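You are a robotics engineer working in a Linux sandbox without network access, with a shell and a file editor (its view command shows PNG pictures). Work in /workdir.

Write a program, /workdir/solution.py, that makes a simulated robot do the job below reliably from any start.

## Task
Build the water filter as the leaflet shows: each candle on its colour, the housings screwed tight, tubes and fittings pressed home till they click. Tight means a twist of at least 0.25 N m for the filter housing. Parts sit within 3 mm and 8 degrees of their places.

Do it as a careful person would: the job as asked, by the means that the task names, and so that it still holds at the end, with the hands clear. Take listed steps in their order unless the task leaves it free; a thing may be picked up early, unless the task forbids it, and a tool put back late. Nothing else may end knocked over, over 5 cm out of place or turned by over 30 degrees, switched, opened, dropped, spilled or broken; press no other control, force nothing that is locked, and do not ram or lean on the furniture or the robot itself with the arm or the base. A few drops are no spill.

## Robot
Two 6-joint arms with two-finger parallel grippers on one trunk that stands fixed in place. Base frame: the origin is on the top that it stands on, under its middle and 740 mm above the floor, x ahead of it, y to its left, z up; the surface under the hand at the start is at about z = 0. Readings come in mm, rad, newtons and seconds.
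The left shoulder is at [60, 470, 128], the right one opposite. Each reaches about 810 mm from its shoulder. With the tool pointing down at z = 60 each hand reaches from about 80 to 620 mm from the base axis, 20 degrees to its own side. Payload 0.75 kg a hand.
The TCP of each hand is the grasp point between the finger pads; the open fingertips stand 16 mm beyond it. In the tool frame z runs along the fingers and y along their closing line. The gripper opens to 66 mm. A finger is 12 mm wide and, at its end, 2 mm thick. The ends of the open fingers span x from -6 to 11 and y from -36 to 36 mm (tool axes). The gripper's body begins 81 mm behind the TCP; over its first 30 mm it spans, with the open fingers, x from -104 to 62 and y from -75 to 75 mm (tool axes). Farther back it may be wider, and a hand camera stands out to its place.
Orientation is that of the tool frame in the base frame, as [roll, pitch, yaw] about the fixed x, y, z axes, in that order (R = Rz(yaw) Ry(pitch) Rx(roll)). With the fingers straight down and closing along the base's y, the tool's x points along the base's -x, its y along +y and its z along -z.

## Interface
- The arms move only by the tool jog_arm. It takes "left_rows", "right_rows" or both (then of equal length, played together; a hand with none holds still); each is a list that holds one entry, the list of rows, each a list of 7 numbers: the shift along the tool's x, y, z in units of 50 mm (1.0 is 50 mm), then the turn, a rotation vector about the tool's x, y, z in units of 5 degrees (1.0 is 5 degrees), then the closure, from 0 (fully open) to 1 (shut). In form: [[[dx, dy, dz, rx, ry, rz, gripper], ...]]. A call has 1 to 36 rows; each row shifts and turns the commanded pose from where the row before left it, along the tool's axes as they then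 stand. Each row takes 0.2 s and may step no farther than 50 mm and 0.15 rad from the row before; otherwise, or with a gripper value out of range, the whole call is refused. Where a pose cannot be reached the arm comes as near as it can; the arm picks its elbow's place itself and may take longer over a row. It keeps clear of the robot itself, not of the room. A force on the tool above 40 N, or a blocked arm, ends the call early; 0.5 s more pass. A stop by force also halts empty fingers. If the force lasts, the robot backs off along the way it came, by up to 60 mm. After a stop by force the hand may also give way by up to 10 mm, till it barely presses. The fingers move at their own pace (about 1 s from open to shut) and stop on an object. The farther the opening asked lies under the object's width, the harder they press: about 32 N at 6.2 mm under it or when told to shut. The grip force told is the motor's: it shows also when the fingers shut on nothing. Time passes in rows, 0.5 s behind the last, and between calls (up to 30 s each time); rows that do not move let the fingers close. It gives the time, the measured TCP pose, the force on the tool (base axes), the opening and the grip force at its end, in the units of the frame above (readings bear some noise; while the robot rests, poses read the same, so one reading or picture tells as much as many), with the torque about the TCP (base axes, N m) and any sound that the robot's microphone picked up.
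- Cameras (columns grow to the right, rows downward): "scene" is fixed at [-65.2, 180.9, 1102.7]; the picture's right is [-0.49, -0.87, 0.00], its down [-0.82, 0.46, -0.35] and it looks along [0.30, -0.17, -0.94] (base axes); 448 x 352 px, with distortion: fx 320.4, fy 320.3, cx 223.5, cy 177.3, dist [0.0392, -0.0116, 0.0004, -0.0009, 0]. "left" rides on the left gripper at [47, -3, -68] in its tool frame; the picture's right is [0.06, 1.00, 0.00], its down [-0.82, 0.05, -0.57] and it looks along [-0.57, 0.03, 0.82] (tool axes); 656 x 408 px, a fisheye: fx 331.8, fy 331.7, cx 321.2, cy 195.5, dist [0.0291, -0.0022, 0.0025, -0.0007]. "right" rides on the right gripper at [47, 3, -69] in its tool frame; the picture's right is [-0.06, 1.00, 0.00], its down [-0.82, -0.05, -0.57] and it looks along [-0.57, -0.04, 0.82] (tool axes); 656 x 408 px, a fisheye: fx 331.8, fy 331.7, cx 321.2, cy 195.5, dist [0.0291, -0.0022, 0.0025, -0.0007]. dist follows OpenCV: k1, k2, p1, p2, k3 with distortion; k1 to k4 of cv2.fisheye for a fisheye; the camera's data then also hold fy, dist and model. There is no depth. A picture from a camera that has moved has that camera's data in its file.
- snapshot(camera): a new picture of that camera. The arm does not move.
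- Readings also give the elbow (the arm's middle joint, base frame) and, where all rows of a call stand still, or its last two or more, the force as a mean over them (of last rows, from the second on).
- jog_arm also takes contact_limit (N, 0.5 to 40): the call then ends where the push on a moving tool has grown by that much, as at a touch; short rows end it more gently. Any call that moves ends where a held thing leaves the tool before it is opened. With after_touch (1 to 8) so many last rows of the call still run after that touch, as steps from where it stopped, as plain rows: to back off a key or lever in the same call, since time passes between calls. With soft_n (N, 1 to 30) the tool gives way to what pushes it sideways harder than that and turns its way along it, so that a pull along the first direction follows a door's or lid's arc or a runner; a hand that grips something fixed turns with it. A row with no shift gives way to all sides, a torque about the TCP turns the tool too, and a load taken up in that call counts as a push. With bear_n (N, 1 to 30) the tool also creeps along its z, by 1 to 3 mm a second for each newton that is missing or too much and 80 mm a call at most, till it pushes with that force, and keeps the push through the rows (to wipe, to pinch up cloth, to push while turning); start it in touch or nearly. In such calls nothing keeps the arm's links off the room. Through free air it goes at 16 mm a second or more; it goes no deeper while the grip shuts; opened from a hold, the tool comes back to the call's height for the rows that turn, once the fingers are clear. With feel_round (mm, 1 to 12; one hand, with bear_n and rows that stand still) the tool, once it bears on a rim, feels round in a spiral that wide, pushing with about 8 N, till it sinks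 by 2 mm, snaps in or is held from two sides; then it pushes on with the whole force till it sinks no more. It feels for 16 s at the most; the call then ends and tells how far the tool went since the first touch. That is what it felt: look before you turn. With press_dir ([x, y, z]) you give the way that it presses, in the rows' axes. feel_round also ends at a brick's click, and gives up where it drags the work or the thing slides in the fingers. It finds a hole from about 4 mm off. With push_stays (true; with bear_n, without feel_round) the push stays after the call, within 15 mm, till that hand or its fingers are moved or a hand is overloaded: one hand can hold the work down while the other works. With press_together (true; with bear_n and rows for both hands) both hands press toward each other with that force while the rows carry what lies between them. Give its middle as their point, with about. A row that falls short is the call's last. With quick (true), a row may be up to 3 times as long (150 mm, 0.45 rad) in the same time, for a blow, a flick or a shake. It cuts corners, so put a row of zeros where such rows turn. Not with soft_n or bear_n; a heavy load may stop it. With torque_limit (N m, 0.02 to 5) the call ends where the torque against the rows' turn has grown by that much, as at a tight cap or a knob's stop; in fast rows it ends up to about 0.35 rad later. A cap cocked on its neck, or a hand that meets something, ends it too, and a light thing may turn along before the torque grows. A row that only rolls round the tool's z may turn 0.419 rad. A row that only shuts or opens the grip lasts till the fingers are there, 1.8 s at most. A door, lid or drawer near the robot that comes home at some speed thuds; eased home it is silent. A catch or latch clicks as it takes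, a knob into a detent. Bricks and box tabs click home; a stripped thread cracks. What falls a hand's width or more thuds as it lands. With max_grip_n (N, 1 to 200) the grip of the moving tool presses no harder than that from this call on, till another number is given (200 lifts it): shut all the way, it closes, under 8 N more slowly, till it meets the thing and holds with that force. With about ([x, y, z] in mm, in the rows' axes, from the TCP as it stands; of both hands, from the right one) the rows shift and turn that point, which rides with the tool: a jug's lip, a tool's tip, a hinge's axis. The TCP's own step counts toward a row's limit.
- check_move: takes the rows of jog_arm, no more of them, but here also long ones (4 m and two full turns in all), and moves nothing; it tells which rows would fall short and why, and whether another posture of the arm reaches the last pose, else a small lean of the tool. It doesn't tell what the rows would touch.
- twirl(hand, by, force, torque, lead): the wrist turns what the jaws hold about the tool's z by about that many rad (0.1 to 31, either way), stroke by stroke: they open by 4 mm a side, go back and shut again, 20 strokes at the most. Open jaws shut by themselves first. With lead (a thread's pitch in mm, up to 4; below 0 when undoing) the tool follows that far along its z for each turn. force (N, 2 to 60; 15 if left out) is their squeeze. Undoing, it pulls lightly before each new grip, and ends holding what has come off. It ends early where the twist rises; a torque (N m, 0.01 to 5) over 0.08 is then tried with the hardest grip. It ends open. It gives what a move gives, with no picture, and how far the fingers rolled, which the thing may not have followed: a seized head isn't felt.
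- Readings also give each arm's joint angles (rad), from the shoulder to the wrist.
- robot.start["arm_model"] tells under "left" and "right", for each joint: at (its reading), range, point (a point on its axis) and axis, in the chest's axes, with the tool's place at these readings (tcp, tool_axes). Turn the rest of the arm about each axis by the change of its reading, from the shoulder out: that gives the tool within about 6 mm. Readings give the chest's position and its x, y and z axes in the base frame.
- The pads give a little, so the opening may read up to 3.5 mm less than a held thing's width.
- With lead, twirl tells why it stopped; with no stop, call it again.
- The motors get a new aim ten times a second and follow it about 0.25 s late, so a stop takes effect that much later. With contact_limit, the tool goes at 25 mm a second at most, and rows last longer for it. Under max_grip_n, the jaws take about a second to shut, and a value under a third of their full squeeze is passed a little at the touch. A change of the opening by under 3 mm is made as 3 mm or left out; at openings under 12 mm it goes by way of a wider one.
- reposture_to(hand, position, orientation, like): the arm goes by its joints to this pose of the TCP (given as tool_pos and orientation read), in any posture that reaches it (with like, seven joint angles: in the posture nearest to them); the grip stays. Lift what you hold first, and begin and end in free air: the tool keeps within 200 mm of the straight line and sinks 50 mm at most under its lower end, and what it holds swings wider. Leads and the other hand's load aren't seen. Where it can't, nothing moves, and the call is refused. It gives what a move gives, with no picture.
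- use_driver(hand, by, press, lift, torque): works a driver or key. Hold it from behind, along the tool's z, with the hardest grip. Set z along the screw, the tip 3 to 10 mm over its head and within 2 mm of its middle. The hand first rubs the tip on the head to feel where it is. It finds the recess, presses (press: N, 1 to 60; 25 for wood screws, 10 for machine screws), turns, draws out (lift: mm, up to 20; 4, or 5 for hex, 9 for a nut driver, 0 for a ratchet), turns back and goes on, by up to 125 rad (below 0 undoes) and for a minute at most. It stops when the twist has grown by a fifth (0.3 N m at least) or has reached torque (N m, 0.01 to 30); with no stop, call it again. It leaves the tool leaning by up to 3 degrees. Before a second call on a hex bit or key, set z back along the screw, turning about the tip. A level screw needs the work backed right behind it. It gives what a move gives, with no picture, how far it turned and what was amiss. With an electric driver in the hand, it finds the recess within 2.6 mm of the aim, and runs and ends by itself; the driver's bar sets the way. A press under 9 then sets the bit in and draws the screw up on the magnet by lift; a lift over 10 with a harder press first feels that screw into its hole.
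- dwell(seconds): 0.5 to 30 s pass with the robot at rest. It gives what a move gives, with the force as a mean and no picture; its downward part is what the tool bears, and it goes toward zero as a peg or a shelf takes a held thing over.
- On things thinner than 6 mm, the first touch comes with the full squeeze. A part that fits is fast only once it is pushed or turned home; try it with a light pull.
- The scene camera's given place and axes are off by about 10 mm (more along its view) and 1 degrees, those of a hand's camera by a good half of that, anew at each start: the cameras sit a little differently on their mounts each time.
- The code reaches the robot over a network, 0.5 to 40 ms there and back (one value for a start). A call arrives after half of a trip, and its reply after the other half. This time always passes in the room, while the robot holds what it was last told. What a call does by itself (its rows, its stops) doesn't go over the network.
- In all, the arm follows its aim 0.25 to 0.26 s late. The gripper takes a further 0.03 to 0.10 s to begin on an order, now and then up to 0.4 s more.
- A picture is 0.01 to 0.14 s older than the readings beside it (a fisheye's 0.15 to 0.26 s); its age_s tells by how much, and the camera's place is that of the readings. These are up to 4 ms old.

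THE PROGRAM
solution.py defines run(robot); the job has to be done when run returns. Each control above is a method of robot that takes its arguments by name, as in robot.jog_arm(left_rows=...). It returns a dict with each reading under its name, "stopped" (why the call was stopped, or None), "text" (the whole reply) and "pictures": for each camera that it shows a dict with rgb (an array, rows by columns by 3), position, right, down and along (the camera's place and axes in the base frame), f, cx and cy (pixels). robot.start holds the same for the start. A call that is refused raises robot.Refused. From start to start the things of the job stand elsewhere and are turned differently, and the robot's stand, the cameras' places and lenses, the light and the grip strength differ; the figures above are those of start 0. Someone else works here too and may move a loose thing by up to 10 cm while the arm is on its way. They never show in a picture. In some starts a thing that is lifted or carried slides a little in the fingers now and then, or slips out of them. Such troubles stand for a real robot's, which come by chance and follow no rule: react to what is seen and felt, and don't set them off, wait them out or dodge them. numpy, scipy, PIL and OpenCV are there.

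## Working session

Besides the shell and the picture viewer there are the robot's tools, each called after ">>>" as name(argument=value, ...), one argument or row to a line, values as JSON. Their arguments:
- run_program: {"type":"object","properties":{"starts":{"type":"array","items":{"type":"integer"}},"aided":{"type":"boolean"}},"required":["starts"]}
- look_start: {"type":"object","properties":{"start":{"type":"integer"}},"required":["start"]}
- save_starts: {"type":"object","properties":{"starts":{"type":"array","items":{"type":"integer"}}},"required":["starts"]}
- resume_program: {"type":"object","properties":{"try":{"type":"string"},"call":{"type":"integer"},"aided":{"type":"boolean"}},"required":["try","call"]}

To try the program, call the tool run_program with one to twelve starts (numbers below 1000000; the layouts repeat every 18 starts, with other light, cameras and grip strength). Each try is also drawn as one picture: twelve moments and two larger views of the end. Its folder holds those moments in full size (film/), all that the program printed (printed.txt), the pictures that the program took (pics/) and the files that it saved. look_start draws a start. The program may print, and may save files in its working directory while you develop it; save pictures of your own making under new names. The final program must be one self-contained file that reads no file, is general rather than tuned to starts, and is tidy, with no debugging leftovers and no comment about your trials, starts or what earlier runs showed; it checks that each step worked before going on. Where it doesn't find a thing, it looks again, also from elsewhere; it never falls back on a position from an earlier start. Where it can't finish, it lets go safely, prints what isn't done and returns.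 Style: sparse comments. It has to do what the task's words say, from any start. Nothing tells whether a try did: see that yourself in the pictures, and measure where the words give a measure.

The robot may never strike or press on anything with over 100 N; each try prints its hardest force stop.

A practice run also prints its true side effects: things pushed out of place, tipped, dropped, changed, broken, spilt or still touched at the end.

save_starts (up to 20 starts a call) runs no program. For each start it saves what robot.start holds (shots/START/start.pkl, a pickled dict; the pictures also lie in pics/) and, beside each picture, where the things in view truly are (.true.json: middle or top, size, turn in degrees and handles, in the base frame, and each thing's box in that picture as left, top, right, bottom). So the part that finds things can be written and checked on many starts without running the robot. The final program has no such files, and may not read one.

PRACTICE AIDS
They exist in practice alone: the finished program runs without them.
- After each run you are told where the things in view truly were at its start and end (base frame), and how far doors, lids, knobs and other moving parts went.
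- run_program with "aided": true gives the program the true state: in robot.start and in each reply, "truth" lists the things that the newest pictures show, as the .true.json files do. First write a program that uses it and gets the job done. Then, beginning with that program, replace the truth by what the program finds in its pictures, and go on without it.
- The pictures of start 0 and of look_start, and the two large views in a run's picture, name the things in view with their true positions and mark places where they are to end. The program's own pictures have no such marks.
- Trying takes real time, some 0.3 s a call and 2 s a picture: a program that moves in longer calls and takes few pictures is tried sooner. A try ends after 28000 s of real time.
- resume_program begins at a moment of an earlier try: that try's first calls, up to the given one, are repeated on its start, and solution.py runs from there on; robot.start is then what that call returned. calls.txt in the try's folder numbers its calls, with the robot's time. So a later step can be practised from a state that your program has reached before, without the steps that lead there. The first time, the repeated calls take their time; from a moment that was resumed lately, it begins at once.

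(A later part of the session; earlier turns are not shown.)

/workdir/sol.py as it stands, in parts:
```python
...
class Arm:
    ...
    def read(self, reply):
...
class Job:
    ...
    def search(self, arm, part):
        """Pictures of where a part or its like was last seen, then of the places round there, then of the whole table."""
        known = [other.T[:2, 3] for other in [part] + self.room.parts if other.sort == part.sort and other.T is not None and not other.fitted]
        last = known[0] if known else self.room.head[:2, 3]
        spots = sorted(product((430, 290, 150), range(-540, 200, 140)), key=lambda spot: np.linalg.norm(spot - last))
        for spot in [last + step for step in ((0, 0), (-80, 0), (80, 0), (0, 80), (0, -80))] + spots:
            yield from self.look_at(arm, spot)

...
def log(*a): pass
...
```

>>> run_program(
  starts=[49,50,51,52,53,54,55,56,57,58,59,60],
  aided=true,
)

```text
start 49: the program ran to its end; ended at 2822 s after 1940 calls; force stops 4, the hardest at 62 N; side effects: none; picture: runs/029_start49/film.png
truly, at the start (base frame, mm): sealing ring middle [206.0, -471.0, 18.0], turned -91.0 degrees; sediment candle middle [385.0, -99.0, 38.0], turned -98.0 degrees; candle bung middle [195.0, -581.0, 14.0], turned -87.0 degrees; sealing ring middle [294.0, -472.0, 18.0], turned -91.0 degrees; carbon candle middle [456.0, -93.0, 38.0], turned -85.0 degrees; candle bung middle [253.0, -577.0, 14.0], turned -87.0 degrees; sealing ring middle [382.0, -473.0, 18.0], turned -91.0 degrees; mineral candle middle [391.0, -39.0, 38.0], turned -90.0 degrees; candle bung middle [311.0, -574.0, 14.0], turned -87.0 degrees; filter housing middle [419.0, -181.0, 50.0], turned -84.0 degrees; filter housing middle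 [396.0, -263.0, 50.0], turned -87.0 degrees; filter housing middle [444.0, -358.0, 50.0], turned -117.0 degrees; link tube middle [244.0, 128.0, 32.0], turned -95.0 degrees; link tube middle [294.0, 124.0, 32.0], turned -95.0 degrees; inlet elbow middle [385.0, 100.0, 25.0], turned -95.0 degrees; pressure gauge middle [353.0, 145.0, 26.0], turned -95.0 degrees
truly, at the end (base frame, mm):

start 50: the program ran to its end; ended at 2632 s after 1791 calls; force stops 3, the hardest at 44 N; side effects: none; picture: runs/029_start50/film.png
truly, at the start (base frame, mm): sealing ring middle [361.0, -456.0, 18.0], turned -86.0 degrees; sediment candle middle [405.0, -112.0, 38.0], turned -89.0 degrees; candle bung middle [199.0, -556.0, 14.0], turned -90.0 degrees; sealing ring middle [448.0, -449.0, 18.0], turned -86.0 degrees; carbon candle middle [446.0, -37.0, 38.0], turned -56.0 degrees; candle bung middle [257.0, -556.0, 14.0], turned -90.0 degrees; sealing ring middle [536.0, -443.0, 18.0], turned -86.0 degrees; mineral candle middle [460.0, -101.0, 38.0], turned -77.0 degrees; candle bung middle [315.0, -557.0, 14.0], turned -90.0 degrees; filter housing middle [412.0, -184.0, 50.0], turned -108.0 degrees; filter housing middle [436.0, -280.0, 50.0], turned -101.0 degrees; filter housing middle [440.0, -359.0, 50.0], turned -89.0 degrees; link tube middle [122.0, 101.0, 32.0], turned -95.0 degrees; link tube middle [171.0, 96.0, 32.0], turned -95.0 degrees; inlet elbow middle [263.0, 72.0, 25.0], turned -95.0 degrees; pressure gauge middle [230.0, 117.0, 26.0], turned -95.0 degrees
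truly, at the end (base frame, mm): sealing ring middle [309.0, -84.0, 32.0], turned -20.0 degrees; sediment candle middle [404.0, -115.0, 19.0], turned -124.0 degrees; candle bung middle [298.0, -132.0, 39.0], turned -8.0 degrees; sealing ring middle [312.0, -174.0, 32.0], turned 100.0 degrees; carbon candle middle [312.0, -175.0, 82.0], turned -73.0 degrees; candle bung middle [312.0, -175.0, 120.0], turned -116.0 degrees; sealing ring middle [315.0, -265.0, 32.0], turned 7.0 degrees; mineral candle middle [314.0, -265.0, 82.0], turned -71.0 degrees; candle bung middle [314.0, -265.0, 120.0], turned -116.0 degrees; filter housing middle [315.0, -265.0, 84.0], turned -77.0 degrees; filter housing middle [312.0, -175.0, 84.0], turned -90.0 degrees; filter housing middle [309.0, -85.0, 84.0], turned -75.0 degrees; link tube middle [166.0, -107.0, 5.0], turned -16.0 degrees; link tube middle [244.0, -132.0, 57.0], turned -88.0 degrees; inlet elbow middle [307.0, -20.0, 51.0], turned -88.0 degrees; pressure gauge middle [242.0, -57.0, 51.0], turned -108.0 degrees

start 51: the program ran to its end; ended at 1399 s after 963 calls; force stops 0; side effects: none; picture: runs/029_start51/film.png
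truly, at the start (base frame, mm): sealing ring middle [284.0, -464.0, 18.0], turned -85.0 degrees; sediment candle middle [392.0, -55.0, 38.0], turned -88.0 degrees; candle bung middle [173.0, -570.0, 14.0], turned -85.0 degrees; sealing ring middle [371.0, -456.0, 18.0], turned -85.0 degrees; carbon candle middle [458.0, 14.0, 38.0], turned -79.0 degrees; candle bung middle [231.0, -565.0, 14.0], turned -85.0 degrees; sealing ring middle [459.0, -447.0, 18.0], turned -85.0 degrees; mineral candle middle [453.0, -42.0, 38.0], turned -90.0 degrees; candle bung middle [288.0, -560.0, 14.0], turned -85.0 degrees; filter housing middle [404.0, -180.0, 50.0], turned -85.0 degrees; filter housing middle [415.0, -257.0, 50.0], turned -97.0 degrees; filter housing middle [457.0, -345.0, 50.0], turned -74.0 degrees; link tube middle [260.0, 119.0, 32.0], turned -87.0 degrees; link tube middle [310.0, 121.0, 32.0], turned -87.0 degrees; inlet elbow middle [404.0, 109.0, 25.0], turned -87.0 degrees; pressure gauge middle [366.0, 150.0, 26.0], turned -87.0 degrees
truly, at the end (base frame, mm): sealing ring middle [306.0, -91.0, 32.0], turned -31.0 degrees; sediment candle middle [306.0, -91.0, 82.0], turned -21.0 degrees; candle bung middle [306.0, -91.0, 120.0], turned -168.0 degrees; sealing ring middle [313.0, -180.0, 32.0], turned -29.0 degrees; carbon candle middle [314.0, -180.0, 82.0], turned -124.0 degrees; candle bung middle [314.0, -180.0, 121.0], turned -95.0 degrees; sealing ring middle [321.0, -271.0, 32.0], turned -39.0 degrees; mineral candle middle [321.0, -270.0, 82.0], turned -166.0 degrees; candle bung middle [322.0, -270.0, 120.0], turned -110.0 degrees; filter housing middle [321.0, -270.0, 84.0], turned -87.0 degrees; filter housing middle [306.0, -91.0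, 84.0], turned -94.0 degrees; filter housing middle [314.0, -181.0, 84.0], turned -45.0 degrees; link tube middle [195.0, -170.0, 5.0], turned -85.0 degrees; link tube middle [310.0, 120.0, 32.0], turned -87.0 degrees; inlet elbow middle [404.0, 109.0, 25.0], turned -87.0 degrees; pressure gauge middle [366.0, 149.0, 26.0], turned -87.0 degrees
While clearing away: there is no clear way for the right arm

start 52: the program ran to its end; ended at 2684 s after 1868 calls; force stops 0; side effects: none; picture: runs/029_start52/film.png
truly, at the start (base frame, mm): sealing ring middle [255.0, -443.0, 18.0], turned -91.0 degrees; sediment candle middle [393.0, -94.0, 38.0], turned -79.0 degrees; candle bung middle [245.0, -544.0, 14.0], turned -95.0 degrees; sealing ring middle [343.0, -444.0, 18.0], turned -91.0 degrees; carbon candle middle [472.0, -22.0, 38.0], turned -93.0 degrees; candle bung middle [303.0, -549.0, 14.0], turned -95.0 degrees; sealing ring middle [431.0, -446.0, 18.0], turned -91.0 degrees; mineral candle middle [405.0, -26.0, 38.0], turned -86.0 degrees; candle bung middle [361.0, -554.0, 14.0], turned -95.0 degrees; filter housing middle [465.0, -173.0, 50.0], turned -92.0 degrees; filter housing middle [482.0, -256.0, 50.0], turned -82.0 degrees; filter housing middle [456.0, -342.0, 50.0], turned -93.0 degrees; link tube middle [277.0, 146.0, 32.0], turned -93.0 degrees; link tube middle [327.0, 144.0, 32.0], turned -93.0 degrees; inlet elbow middle [419.0, 123.0, 25.0], turned -93.0 degrees; pressure gauge middle [385.0, 167.0, 26.0], turned -93.0 degrees
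truly, at the end (base frame, mm): sealing ring middle [317.0, -81.0, 32.0], turned -57.0 degrees; sediment candle middle [316.0, -81.0, 82.0], turned -90.0 degrees; candle bung middle [316.0, -82.0, 121.0], turned -18.0 degrees; sealing ring middle [324.0, -171.0, 32.0], turned -41.0 degrees; carbon candle middle [323.0, -171.0, 82.0], turned -56.0 degrees; candle bung middle [323.0, -171.0, 121.0], turned -78.0 degrees; sealing ring middle [330.0, -260.0, 32.0], turned -58.0 degrees; mineral candle middle [330.0, -260.0, 82.0], turned -106.0 degrees; candle bung middle [329.0, -261.0, 120.0], turned -121.0 degrees; filter housing middle [330.0, -261.0, 84.0], turned -106.0 degrees; filter housing middle [324.0, -171.0, 84.0], turned -113.0 degrees; filter housing middle [317.0, -81.0, 84.0], turned -30.0 degrees; link tube middle [260.0, -222.0, 57.0], turned -86.0 degrees; link tube middle [253.0, -132.0, 57.0], turned -86.0 degrees; inlet elbow middle [328.0, 20.0, 15.0], turned -72.0 degrees; pressure gauge middle [248.0, -56.0, 51.0], turned -87.0 degrees

start 53: the program ran to its end; ended at 3241 s after 2292 calls; force stops 11, the hardest at 56 N; side effects: none; picture: runs/029_start53/film.png
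truly, at the start (base frame, mm): sealing ring middle [287.0, -469.0, 18.0], turned -91.0 degrees; sediment candle middle [381.0, -118.0, 38.0], turned -94.0 degrees; candle bung middle [228.0, -582.0, 14.0], turned -74.0 degrees; sealing ring middle [375.0, -470.0, 18.0], turned -91.0 degrees; carbon candle middle [280.0, 28.0, 38.0], turned -111.0 degrees; candle bung middle [283.0, -566.0, 14.0], turned -74.0 degrees; sealing ring middle [463.0, -471.0, 18.0], turned -91.0 degrees; mineral candle middle [410.0, -55.0, 38.0], turned -81.0 degrees; candle bung middle [339.0, -550.0, 14.0], turned -74.0 degrees; filter housing middle [405.0, -196.0, 50.0], turned -84.0 degrees; filter housing middle [401.0, -295.0, 50.0], turned -96.0 degrees; filter housing middle [416.0, -381.0, 50.0], turned -88.0 degrees; link tube middle [289.0, 118.0, 32.0], turned -83.0 degrees; link tube middle [339.0, 123.0, 32.0], turned -83.0 degrees; inlet elbow middle [433.0, 118.0, 25.0], turned -83.0 degrees; pressure gauge middle [392.0, 156.0, 26.0], turned -83.0 degrees
truly, at the end (base frame, mm): sealing ring middle [301.0, -106.0, 32.0], turned -43.0 degrees; sediment candle middle [151.0, -143.0, 38.0], turned 124.0 degrees; candle bung middle [305.0, -285.0, 120.0], turned -8.0 degrees; sealing ring middle [304.0, -196.0, 32.0], turned -29.0 degrees; carbon candle middle [304.0, -195.0, 82.0], turned -135.0 degrees; candle bung middle [303.0, -195.0, 120.0], turned 154.0 degrees; sealing ring middle [306.0, -285.0, 32.0], turned -60.0 degrees; mineral candle middle [306.0, -285.0, 82.0], turned -99.0 degrees; candle bung middle [149.0, -51.0, 12.0], turned 133.0 degrees; filter housing middle [306.0, -285.0, 84.0], turned -87.0 degrees; filter housing middle [304.0, -195.0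, 84.0], turned -101.0 degrees; filter housing middle [301.0, -105.0, 84.0], turned -45.0 degrees; link tube middle [238.0, -241.0, 57.0], turned 92.0 degrees; link tube middle [236.0, -153.0, 57.0], turned -88.0 degrees; inlet elbow middle [346.0, 55.0, 8.0], turned -81.0 degrees; pressure gauge middle [273.0, 8.0, 21.0], turned 23.0 degrees

start 54: the program ran to its end; ended at 2572 s after 1751 calls; force stops 23, the hardest at 70 N; side effects: none; picture: runs/029_start54/film.png
truly, at the start (base frame, mm): sealing ring middle [234.0, -460.0, 18.0], turned -86.0 degrees; sediment candle middle [420.0, -96.0, 38.0], turned -89.0 degrees; candle bung middle [254.0, -550.0, 14.0], turned -95.0 degrees; sealing ring middle [322.0, -454.0, 18.0], turned -86.0 degrees; carbon candle middle [335.0, 37.0, 38.0], turned -95.0 degrees; candle bung middle [312.0, -555.0, 14.0], turned -95.0 degrees; sealing ring middle [409.0, -448.0, 18.0], turned -86.0 degrees; mineral candle middle [388.0, -42.0, 38.0], turned -81.0 degrees; candle bung middle [370.0, -560.0, 14.0], turned -95.0 degrees; filter housing middle [407.0, -197.0, 50.0], turned -83.0 degrees; filter housing middle [408.0, -273.0, 50.0], turned -85.0 degrees; filter housing middle [414.0, -374.0, 50.0], turned -91.0 degrees; link tube middle [216.0, 143.0, 32.0], turned -93.0 degrees; link tube middle [266.0, 140.0, 32.0], turned -93.0 degrees; inlet elbow middle [358.0, 118.0, 25.0], turned -93.0 degrees; pressure gauge middle [324.0, 162.0, 26.0], turned -93.0 degrees
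truly, at the end (base frame, mm): sealing ring middle [304.0, -84.0, 32.0], turned -44.0 degrees; sediment candle middle [305.0, -85.0, 82.0], turned -102.0 degrees; candle bung middle [305.0, -85.0, 121.0], turned 7.0 degrees; sealing ring middle [306.0, -175.0, 32.0], turned -43.0 degrees; carbon candle middle [147.0, -188.0, 38.0], turned -170.0 degrees; sealing ring middle [308.0, -265.0, 32.0], turned -49.0 degrees; mineral candle middle [308.0, -264.0, 82.0], turned -95.0 degrees; candle bung middle [753.0, -322.0, 12.0], turned 16.0 degrees; filter housing middle [308.0, -264.0, 84.0], turned -72.0 degrees; filter housing middle [306.0, -174.0, 84.0], turned -106.0 degrees; filter housing middle [305.0, -85.0, 84.0], turned -58.0 degrees; link tube middle [238.0, -131.0, 57.0], turned -90.0 degrees; link tube middle [240.0, -221.0, 57.0], turned -89.0 degrees; inlet elbow middle [280.0, -18.0, 40.0], turned -116.0 degrees; pressure gauge middle [272.0, 24.0, 20.0], turned -5.0 degrees; filter spout middle [308.0, -353.0, 113.0], turned -90.0 degrees

start 55: the program ran to its end; ended at 3262 s after 2177 calls; force stops 2, the hardest at 65 N; side effects: none; picture: runs/029_start55/film.png
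truly, at the start (base frame, mm): sealing ring middle [227.0, -451.0, 18.0], turned -86.0 degrees; sediment candle middle [394.0, -105.0, 38.0], turned -78.0 degrees; candle bung middle [177.0, -569.0, 14.0], turned -71.0 degrees; sealing ring middle [315.0, -445.0, 18.0], turned -86.0 degrees; carbon candle middle [457.0, -18.0, 38.0], turned -93.0 degrees; candle bung middle [232.0, -551.0, 14.0], turned -71.0 degrees; sealing ring middle [403.0, -438.0, 18.0], turned -86.0 degrees; mineral candle middle [373.0, -31.0, 38.0], turned -73.0 degrees; candle bung middle [287.0, -532.0, 14.0], turned -71.0 degrees; filter housing middle [425.0, -173.0, 50.0], turned -96.0 degrees; filter housing middle [394.0, -261.0, 50.0], turned -88.0 degrees; filter housing middle [442.0, -354.0, 50.0], turned -91.0 degrees; link tube middle [124.0, 121.0, 32.0], turned -92.0 degrees; link tube middle [174.0, 120.0, 32.0], turned -92.0 degrees; inlet elbow middle [266.0, 100.0, 25.0], turned -92.0 degrees; pressure gauge middle [231.0, 144.0, 26.0], turned -92.0 degrees
truly, at the end (base frame, mm): sealing ring middle [275.0, -81.0, 32.0], turned -25.0 degrees; sediment candle middle [275.0, -80.0, 82.0], turned -102.0 degrees; candle bung middle [462.0, -144.0, 12.0], turned -112.0 degrees; sealing ring middle [348.0, -365.0, 2.0], turned -87.0 degrees; carbon candle middle [284.0, -170.0, 82.0], turned -85.0 degrees; candle bung middle [274.0, -80.0, 120.0], turned -45.0 degrees; sealing ring middle [284.0, -170.0, 32.0], turned -53.0 degrees; mineral candle middle [293.0, -259.0, 82.0], turned -81.0 degrees; candle bung middle [293.0, -259.0, 121.0], turned -93.0 degrees; filter housing middle [294.0, -259.0, 84.0], turned -75.0 degrees; filter housing middle [275.0, -80.0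, 84.0], turned -77.0 degrees; filter housing middle [284.0, -170.0, 84.0], turned -67.0 degrees; link tube middle [213.0, -132.0, 57.0], turned 96.0 degrees; link tube middle [234.0, 66.0, 16.0], turned 135.0 degrees; inlet elbow middle [268.0, -16.0, 51.0], turned -85.0 degrees; pressure gauge middle [205.0, -58.0, 51.0], turned -87.0 degrees

start 56: the program ran to its end; ended at 2458 s after 1645 calls; force stops 2, the hardest at 50 N; side effects: none; picture: runs/029_start56/film.png
truly, at the start (base frame, mm): sealing ring middle [286.0, -446.0, 18.0], turned -87.0 degrees; sediment candle middle [396.0, -102.0, 38.0], turned -88.0 degrees; candle bung middle [189.0, -528.0, 14.0], turned -90.0 degrees; sealing ring middle [374.0, -441.0, 18.0], turned -87.0 degrees; carbon candle middle [379.0, 38.0, 38.0], turned -84.0 degrees; candle bung middle [247.0, -528.0, 14.0], turned -90.0 degrees; sealing ring middle [462.0, -437.0, 18.0], turned -87.0 degrees; mineral candle middle [372.0, -43.0, 38.0], turned -68.0 degrees; candle bung middle [305.0, -528.0, 14.0], turned -90.0 degrees; filter housing middle [396.0, -170.0, 50.0], turned -101.0 degrees; filter housing middle [400.0, -270.0, 50.0], turned -81.0 degrees; filter housing middle [397.0, -358.0, 50.0], turned -88.0 degrees; link tube middle [117.0, 96.0, 32.0], turned -97.0 degrees; link tube middle [166.0, 90.0, 32.0], turned -97.0 degrees; inlet elbow middle [257.0, 63.0, 25.0], turned -97.0 degrees; pressure gauge middle [226.0, 109.0, 26.0], turned -97.0 degrees
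truly, at the end (base frame, mm): sealing ring middle [334.0, -146.0, 23.0], turned -54.0 degrees; sediment candle middle [281.0, -75.0, 82.0], turned 164.0 degrees; candle bung middle [281.0, -75.0, 120.0], turned 49.0 degrees; sealing ring middle [286.0, -165.0, 32.0], turned -71.0 degrees; carbon candle middle [285.0, -165.0, 82.0], turned 136.0 degrees; candle bung middle [286.0, -164.0, 120.0], turned -104.0 degrees; sealing ring middle [291.0, -255.0, 32.0], turned -57.0 degrees; mineral candle middle [291.0, -255.0, 82.0], turned -66.0 degrees; candle bung middle [291.0, -254.0, 120.0], turned -96.0 degrees; filter housing middle [291.0, -255.0, 84.0], turned 166.0 degrees; filter housing middle [286.0, -165.0, 84.0], turned -84.0 degrees; filter housing middle [281.0, -75.0, 84.0], turned 68.0 degrees; link tube middle [222.0, -213.0, 57.0], turned 93.0 degrees; link tube middle [217.0, -124.0, 57.0], turned -87.0 degrees; inlet elbow middle [277.0, -10.0, 51.0], turned -86.0 degrees; pressure gauge middle [213.0, -49.0, 51.0], turned -79.0 degrees

start 57: the program ran to its end; ended at 2341 s after 1734 calls; force stops 2, the hardest at 49 N; side effects: none; picture: runs/029_start57/film.png
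truly, at the start (base frame, mm): sealing ring middle [233.0, -511.0, 18.0], turned -89.0 degrees; sediment candle middle [367.0, -129.0, 38.0], turned -78.0 degrees; candle bung middle [110.0, -595.0, 14.0], turned -88.0 degrees; sealing ring middle [321.0, -510.0, 18.0], turned -89.0 degrees; carbon candle middle [378.0, 0.0, 38.0], turned -85.0 degrees; candle bung middle [168.0, -592.0, 14.0], turned -88.0 degrees; sealing ring middle [409.0, -509.0, 18.0], turned -89.0 degrees; mineral candle middle [440.0, -130.0, 38.0], turned -69.0 degrees; candle bung middle [226.0, -590.0, 14.0], turned -88.0 degrees; filter housing middle [419.0, -222.0, 50.0], turned -108.0 degrees; filter housing middle [411.0, -320.0, 50.0], turned -66.0 degrees; filter housing middle [406.0, -429.0, 50.0], turned -89.0 degrees; link tube middle [161.0, 108.0, 32.0], turned -88.0 degrees; link tube middle [211.0, 110.0, 32.0], turned -88.0 degrees; inlet elbow middle [304.0, 97.0, 25.0], turned -88.0 degrees; pressure gauge middle [267.0, 137.0, 26.0], turned -88.0 degrees
truly, at the end (base frame, mm):

start 58: the program ran to its end; ended at 2220 s after 1612 calls; force stops 4, the hardest at 49 N; side effects: none; picture: runs/029_start58/film.png
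truly, at the start (base frame, mm): sealing ring middle [240.0, -451.0, 18.0], turned -97.0 degrees; sediment candle middle [389.0, -117.0, 38.0], turned -97.0 degrees; candle bung middle [164.0, -557.0, 14.0], turned -94.0 degrees; sealing ring middle [328.0, -461.0, 18.0], turned -97.0 degrees; carbon candle middle [378.0, 23.0, 38.0], turned -95.0 degrees; candle bung middle [222.0, -562.0, 14.0], turned -94.0 degrees; sealing ring middle [415.0, -472.0, 18.0], turned -97.0 degrees; mineral candle middle [423.0, -37.0, 38.0], turned -102.0 degrees; candle bung middle [280.0, -566.0, 14.0], turned -94.0 degrees; filter housing middle [408.0, -197.0, 50.0], turned -85.0 degrees; filter housing middle [405.0, -275.0, 50.0], turned -98.0 degrees; filter housing middle [451.0, -357.0, 50.0], turned -88.0 degrees; link tube middle [231.0, 116.0, 32.0], turned -87.0 degrees; link tube middle [281.0, 119.0, 32.0], turned -87.0 degrees; inlet elbow middle [374.0, 107.0, 25.0], turned -87.0 degrees; pressure gauge middle [336.0, 148.0, 26.0], turned -87.0 degrees
truly, at the end (base frame, mm): sealing ring middle [301.0, -88.0, 32.0], turned -46.0 degrees; sediment candle middle [301.0, -88.0, 82.0], turned -112.0 degrees; candle bung middle [301.0, -87.0, 120.0], turned -173.0 degrees; sealing ring middle [299.0, -178.0, 32.0], turned -63.0 degrees; carbon candle middle [299.0, -178.0, 82.0], turned -89.0 degrees; candle bung middle [299.0, -178.0, 121.0], turned 92.0 degrees; sealing ring middle [297.0, -268.0, 32.0], turned -59.0 degrees; mineral candle middle [467.0, -80.0, 19.0], turned -178.0 degrees; candle bung middle [328.0, -229.0, 39.0], turned -16.0 degrees; filter housing middle [297.0, -268.0, 84.0], turned -136.0 degrees; filter housing middle [301.0, -88.0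, 84.0], turned -89.0 degrees; filter housing middle [299.0, -178.0, 84.0], turned -47.0 degrees; link tube middle [231.0, -221.0, 57.0], turned 89.0 degrees; link tube middle [233.0, -132.0, 57.0], turned -91.0 degrees; inlet elbow middle [138.0, 111.0, 8.0], turned -11.0 degrees; pressure gauge middle [235.0, -56.0, 51.0], turned -93.0 degrees

start 59: the program ran to its end; ended at 1585 s after 1032 calls; force stops 0; side effects: none; picture: runs/029_start59/film.png
truly, at the start (base frame, mm): sealing ring middle [293.0, -440.0, 18.0], turned -84.0 degrees; sediment candle middle [453.0, -64.0, 38.0], turned -83.0 degrees; candle bung middle [252.0, -543.0, 14.0], turned -72.0 degrees; sealing ring middle [381.0, -430.0, 18.0], turned -84.0 degrees; carbon candle middle [429.0, 81.0, 38.0], turned -58.0 degrees; candle bung middle [307.0, -525.0, 14.0], turned -72.0 degrees; sealing ring middle [468.0, -420.0, 18.0], turned -84.0 degrees; mineral candle middle [437.0, -1.0, 38.0], turned -68.0 degrees; candle bung middle [362.0, -508.0, 14.0], turned -72.0 degrees; filter housing middle [424.0, -158.0, 50.0], turned -69.0 degrees; filter housing middle [467.0, -248.0, 50.0], turned -95.0 degrees; filter housing middle [458.0, -341.0, 50.0], turned -94.0 degrees; link tube middle [285.0, 169.0, 32.0], turned -87.0 degrees; link tube middle [335.0, 171.0, 32.0], turned -87.0 degrees; inlet elbow middle [429.0, 159.0, 25.0], turned -87.0 degrees; pressure gauge middle [391.0, 199.0, 26.0], turned -87.0 degrees
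truly, at the end (base frame, mm): sealing ring middle [317.0, -62.0, 32.0], turned -13.0 degrees; sediment candle middle [317.0, -62.0, 82.0], turned -100.0 degrees; candle bung middle [318.0, -61.0, 120.0], turned 172.0 degrees; sealing ring middle [326.0, -152.0, 32.0], turned -148.0 degrees; carbon candle middle [326.0, -152.0, 82.0], turned -82.0 degrees; candle bung middle [326.0, -152.0, 120.0], turned -126.0 degrees; sealing ring middle [336.0, -242.0, 32.0], turned -54.0 degrees; mineral candle middle [335.0, -241.0, 82.0], turned -80.0 degrees; candle bung middle [336.0, -241.0, 120.0], turned -92.0 degrees; filter housing middle [335.0, -242.0, 84.0], turned -45.0 degrees; filter housing middle [326.0, -152.0, 84.0], turned 140.0 degrees; filter housing middle [317.0, -62.0, 84.0], turned -72.0 degrees; link tube middle [264.0, -204.0, 57.0], turned -85.0 degrees; link tube middle [157.0, -103.0, 5.0], turned -14.0 degrees; inlet elbow middle [426.0, 160.0, 25.0], turned -88.0 degrees; pressure gauge middle [388.0, 201.0, 26.0], turned -88.0 degrees
While clearing away: there is no clear way for the right arm

start 60: the program ran to its end; ended at 2326 s after 1593 calls; force stops 2, the hardest at 46 N; side effects: none; picture: runs/029_start60/film.png
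truly, at the start (base frame, mm): sealing ring middle [277.0, -460.0, 18.0], turned -84.0 degrees; sediment candle middle [381.0, -113.0, 38.0], turned -82.0 degrees; candle bung middle [191.0, -537.0, 14.0], turned -84.0 degrees; sealing ring middle [365.0, -451.0, 18.0], turned -84.0 degrees; carbon candle middle [374.0, 44.0, 38.0], turned -123.0 degrees; candle bung middle [248.0, -531.0, 14.0], turned -84.0 degrees; sealing ring middle [452.0, -443.0, 18.0], turned -84.0 degrees; mineral candle middle [390.0, -42.0, 38.0], turned -73.0 degrees; candle bung middle [306.0, -525.0, 14.0], turned -84.0 degrees; filter housing middle [410.0, -183.0, 50.0], turned -83.0 degrees; filter housing middle [412.0, -263.0, 50.0], turned -90.0 degrees; filter housing middle [417.0, -367.0, 50.0], turned -79.0 degrees; link tube middle [84.0, 80.0, 32.0], turned -91.0 degrees; link tube middle [134.0, 79.0, 32.0], turned -91.0 degrees; inlet elbow middle [227.0, 62.0, 25.0], turned -91.0 degrees; pressure gauge middle [191.0, 104.0, 26.0], turned -91.0 degrees
truly, at the end (base frame, mm):
```

```bash
cd /workdir && export OMP_NUM_THREADS=1 && python3 idx.py && cat > ds.py <<'E'
import sys,glob,re,collections
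S=collections.defaultdict(list); other=[]
for d in sorted(glob.glob('runs/%s*'%sys.argv[1]),key=lambda d:int(d.split('start')[1])):
    L=open(d+'/log.txt').read(); s=d.split('start')[1]
    for sec in L.split('===== ')[1:]:
        name=re.match(r'[a-z ]+',sec)[0].strip(); n=re.search(r'\d+',sec)[0]; fl='FAILED' in sec
        tr=[t.replace('the ','').replace(name,'').strip()[:14] for t in re.findall(r'TROUBLE \d+ (.*)',sec) if t!='dropped']
        tr=','.join('%s*%d'%kv if kv[1]>1 else kv[0] for kv in collections.Counter(tr).items())+' TB'*('Traceback' in sec)
        end=re.findall(r'STATE (\d+)',sec); c=int(end[0])-int(n) if end else 0
        if 'FORCED DROP' in sec or 'left the tool' in sec: S[name.split()[-1]].append((fl,'%s@%s'%(s,n)+('[%s]'%tr if tr else '')))
        elif fl or tr: other.append('%s %s@%s[%s]%s'%(name.split()[-1],s,n,tr,'FAIL'*fl))
for k,v in S.items(): print(k,'ok %d/%d'%(sum(not f for f,_ in v),len(v)),*[t for f,t in v if not f and '[' in t],'\n   FAIL',*[t for f,t in v if f])
print('OTHER',*other)
E
python3 ds.py 029; grep -h -A14 Traceback runs/029*/log.txt | grep -E "^[A-Za-z.]*(Error|Trouble|Refused)" | sort | uniq -c
```

```text
9231
ring ok 12/13 50@226[right arm met ] 53@145[right arm met ] 54@132[right arm met ] 59@61[is not in fing] 
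   FAIL 56@61[cannot be reac*6]
candle ok 11/15 50@473[no  is found] 52@271[no  is found,is not where i*2] 56@308[is not where i] 59@324[is not where i*2] 
   FAIL 50@407[there is no cl*11] 53@213[there is no cl,no  is found*2] 54@230[right arm met ,is not where i,no  is found*3] 58@304[hand does not *6]
bung ok 6/12 53@855[is not where i*2,hand does not ,right arm met ,right arm was ] 55@470[is not where i] 60@765[is not where i*4] 
   FAIL 49@518[hand does not *4,right arm was ,no  is found*2] 53@573[is not where i*2] 54@666[is not where i,right arm met *9] 57@387[is not in fing,cannot be reac*3] 57@716[no  stands rea,right arm was *2,no  is found*2,cannot be reac*2] 60@518[is not where i*2,no  is found,hand does not *3,cannot be reac]
housing ok 9/9 49@869[does not come ] 52@704[hand does not ,does not come ] 
   FAIL
tube ok 9/13 55@1523[there is no cl*2,is not where i,is not in fing] 56@1009[is not in fing] 56@1120[is not in fing*2] 59@815[hand does not ] 
   FAIL 50@1285[there is no cl*7,is not where i,right arm met ] 51@843[right arm met ,there is no cl*7] 55@1340[hand does not ,is not where i*3] 59@948[is not where i,there is no cl*9]
gauge ok 1/4 
   FAIL 49@1528[is not where i*3,no  is found] 53@1543[no  is found*4] 54@1212[no  is found*3]
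knob ok 1/6 
   FAIL 50@1607[is not where i*3,hand does not ,there is no cl] 52@1590[no  is found*2] 53@2133[is not where i*5,hand does not ] 56@1491[right arm met *6,is not where i] 57@1465[is not where i,no  is found*3]
elbow ok 3/7 55@1852[is not in fing,hand does not ] 60@1371[is not where i] 
   FAIL 52@1273[no  is found*3,cannot be reac*2] 53@1918[hand does not *3,cannot be reac] 54@1515[sits badly in ,left arm met s*7] 58@1351[is not where i*3,sits badly in *2]
OTHER bung 50@677[is not where i,hand does not *2]FAIL tube 51@957[there is no cl*14]FAIL gauge 51@958[there is no cl*14]FAIL spout 51@959[there is no cl] spout 51@959[there is no cl] spout 51@959[there is no cl] spout 51@959[there is no cl] spout 51@959[there is no cl]FAIL elbow 51@959[there is no cl*14]FAIL spout 51@960[there is no cl*14]FAIL knob 51@961[there is no cl*14]FAIL bung 53@1034[right arm was ,is not where i*3,is not in fing] bung 54@780[is not where i*5,is not in fing,sits badly in ,right arm met *7 TB]FAIL ring 55@205[is not where i*14]FAIL bung 55@757[is not where i*6]FAIL bung 58@657[is not where i*4,is not in fing,right arm was ]FAIL gauge 59@1027[there is no cl*14]FAIL spout 59@1028[there is no cl] spout 59@1028[there is no cl] spout 59@1028[there is no cl] spout 59@1028[there is no cl] spout 59@1028[there is no cl]FAIL elbow 59@1028[there is no cl*14]FAIL spout 59@1029[there is no cl*14]FAIL knob 59@1030[there is no cl*14]FAIL knob 60@1548[is not where i]
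```

```bash
cd /workdir && cat > sec.py <<'E'
import sys,re,glob
rx=sys.argv[1]; lim=int(sys.argv[2])
for a in sys.argv[3:]:
    s,n=a.split('@'); d=sorted(glob.glob('runs/*_start'+s))[-1]
    for sec in open(d+'/log.txt').read().split('===== ')[1:]:
        if re.search(r'\d+',sec)[0]==n:
            L=[l for l in sec.split('\n')[1:] if re.search(rx,l)][:lim]
            def sh(l):
                l=re.sub(r'-?\d+\.\d*(e-?\d+)?',lambda m:'%d'%round(float(m[0])) if abs(float(m[0]))>=3 else ('%.1f'%float(m[0])).replace('0.','.'),l)
                l=re.sub(r' +',' ',l).replace('[ ','[').replace(' ]',']').replace(',','').replace('TROUBLE','!!').replace('jog_arm stopped in ','').replace('the ','')
                return l.strip()[:95]
            print('##',a,sec.split()[0]+':',' | '.join(map(sh,L)))
E
python3 sec.py 'track|plan|TROU|head|confirm|not seen' 9 55@205 55@757 60@1548; python3 sec.py 'lies|plan|TROU|relay|lay |tight way|#' 11 50@407 51@843 59@948 50@1285
```

```text
## 55@205 ring: plan right 1 lean 0 from [.0 .0 -1.0] to [.0 .0 -1.0] 4 | track 211 [1.7 -1.2 -.1 -.0 -.0 -.0] 28 98 | !! 211 ring is not where it was | plan right 1 lean 0 from [.0 .0 -1.0] to [.0 .0 -1.0] 4 | track 220 [3 -2.1 -.1 -.1 -.0 .0] 24 96 | !! 220 ring is not where it was | plan right 1 lean 0 from [.0 .0 -1.0] to [.0 .0 -1.0] 4 | track 229 [2.3 1.0 -.1 -.0 -.0 .0] 22 96 | !! 229 ring is not where it was
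## 55@757 bung: not seen 760 | not seen 763 | not seen 766 | not seen 769 | not seen 772 | not seen 775 | not seen 778 | not seen 781 | not seen 784
## 60@1548 knob: plan right 4 lean 25 from [-.3 -.3 -.9] to [.4 -.1 -.9] 26 | track 1554 [.0 .0 .0 .0 .0 .0] 0 98 | !! 1554 knob is not where it was | plan right 4 lean 0 from [.0 .0 -1.0] to [.0 .0 -1.0] 26 | track 1563 [.8 .8 -.0 .0 .0 6] 74 74 | track 1566 [-.1 -.2 -.3 .0 .0 -.3] 54 71 | head [-.8 -.6 -.0 -.1 -.1 -.9] 71 128
## 50@407 cream: plan right 2 lean 10 from [.1 .2 -1.0] to [.1 .1 -1.0] 36 | #420 t=517 jog_arm ['heard: thud'] | !! 421 dropped | lies 435 [370 -79 17] 90 -1.4 317 484 TRUE [406 -113] z[-6 44] tilt 90 yaw -124 | relay? inf 49 | plan right 49 lean 105 from [.2 -.1 -1.0] to [-.1 -.2 -1.0] 36 | lay 444 [148 -128 75] 180 | !! 444 there is no clear way for right arm | lay 446 [148 -128 75] 180 | !! 446 there is no clear way for right arm | lay 448 [148 -128 75] 180
## 51@843 tube: plan right 9 lean 22 from [.1 .3 -.9] to [.2 .3 -.9] 9 | !! 857 dropped | lies 871 [354 7 7] 94 -1.8 348 515 TRUE [337 32] z[.0 10] tilt 90 yaw 41 | relay? inf 54 | plan left 54 lean 90 from [.0 -.1 -1.0] to [.0 .0 -1.0] 9 | lay 884 [143 -57 5] 90 | lies 904 [144 -58 5] 89 -.6 454 580 TRUE [120 -45] z[.0 10] tilt 90 yaw 67 | relay? inf 48 | plan right 48 lean 90 from [-.0 -.0 -1.0] to [-.0 .0 -1.0] 9 | lay 918 [163 -91 5] 90 | lies 938 [165 -88 4] 88 -1.2 367 548 TRUE [159 -115] z[.0 10] tilt 90 yaw 165
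## 59@948 tube: plan left 10 lean 22 from [.2 -.3 -.9] to [.2 -.3 -.9] 9 | #963 t=1396 jog_arm ['heard: thud'] | !! 964 dropped | lies 977 [469 -1.2 1.2] 89 -4 393 545 TRUE [438 1.0] z[.0 10] tilt 90 yaw -93 | relay? 198 53 | plan right 53 lean 75 from [.2 -.0 -1.0] to [.1 .2 -1.0] 9 | lay 991 [163 -91 5] 90 | lies 1011 [164 -91 5] 89 -.3 379 556 TRUE [154 -119] z[.0 10] tilt 90 yaw -15 | plan right 32 lean 40 from [.2 .7 -.7] to [.6 -.0 -.8] 9 | !! 1017 tube is not where it was | !! 1020 there is no clear way for right arm
## 50@1285 tube: plan right 11 lean 22 from [-.1 .3 -.9] to [.2 -.3 -.9] 9 | !! 1302 dropped | !! 1316 there is no clear way for left arm | !! 1328 there is no clear way for left arm | !! 1340 there is no clear way for left arm | lies 1355 [.4 -103 2.2] 88 -3 87 110 TRUE [24 -81] z[.0 10] tilt 90 yaw 143 | relay? inf 50 | plan right 50 lean 120 from [.3 .4 -.8] to [-.2 -.5 -.9] 9 | lay 1370 [163 -91 5] 90 | lies 1391 [164 -92 2.6] 88 -2.5 427 552 TRUE [161 -127] z[.0 10] tilt 90 yaw -17 | plan right 36 lean 40 from [.2 .7 -.7] to [.6 -.0 -.8] 9
```

```bash
cd /workdir && ls && wc -l src/*.py
```

```text
F.pkl
G.pkl
a.txt
b.txt
ba.py
base.py
bias.py
build.py
crop.py
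det.py
dev.py
dry.py
ds.py
e1.py
ed.py
ent.py
exp.py
exp2.py
exp_drop.py
exp_mech.py
fallen.py
fr.pkl
fr.py
fr2.py
fr3.py
fr4.py
geo.py
hobs.pkl
hs.py
idx.pkl
idx.py
lg.py
mont.py
moved.py
noway1.pkl
noway2.pkl
nw.py
off.py
pics
plot.py
poses.pkl
poses2.pkl
rg.py
rn.py
rs.py
runs
sec.py
sh.py
shape.py
shots
smoke.py
sol.py
solution.py
src
src_025
src_027
src_028
src_029
start0
t1.py
t10.py
t11.py
t12.py
t13.py
t14.py
t2.py
t3.py
t4.py
t5.py
t6.py
t7.py
t8.py
t9.py
tr.py
v
vis.py
   395 src/a_vision.py
   233 src/b_kit.py
   208 src/c_arm.py
    95 src/d_calib.py
   325 src/e_room.py
   791 src/f_job.py
  2047 total
```

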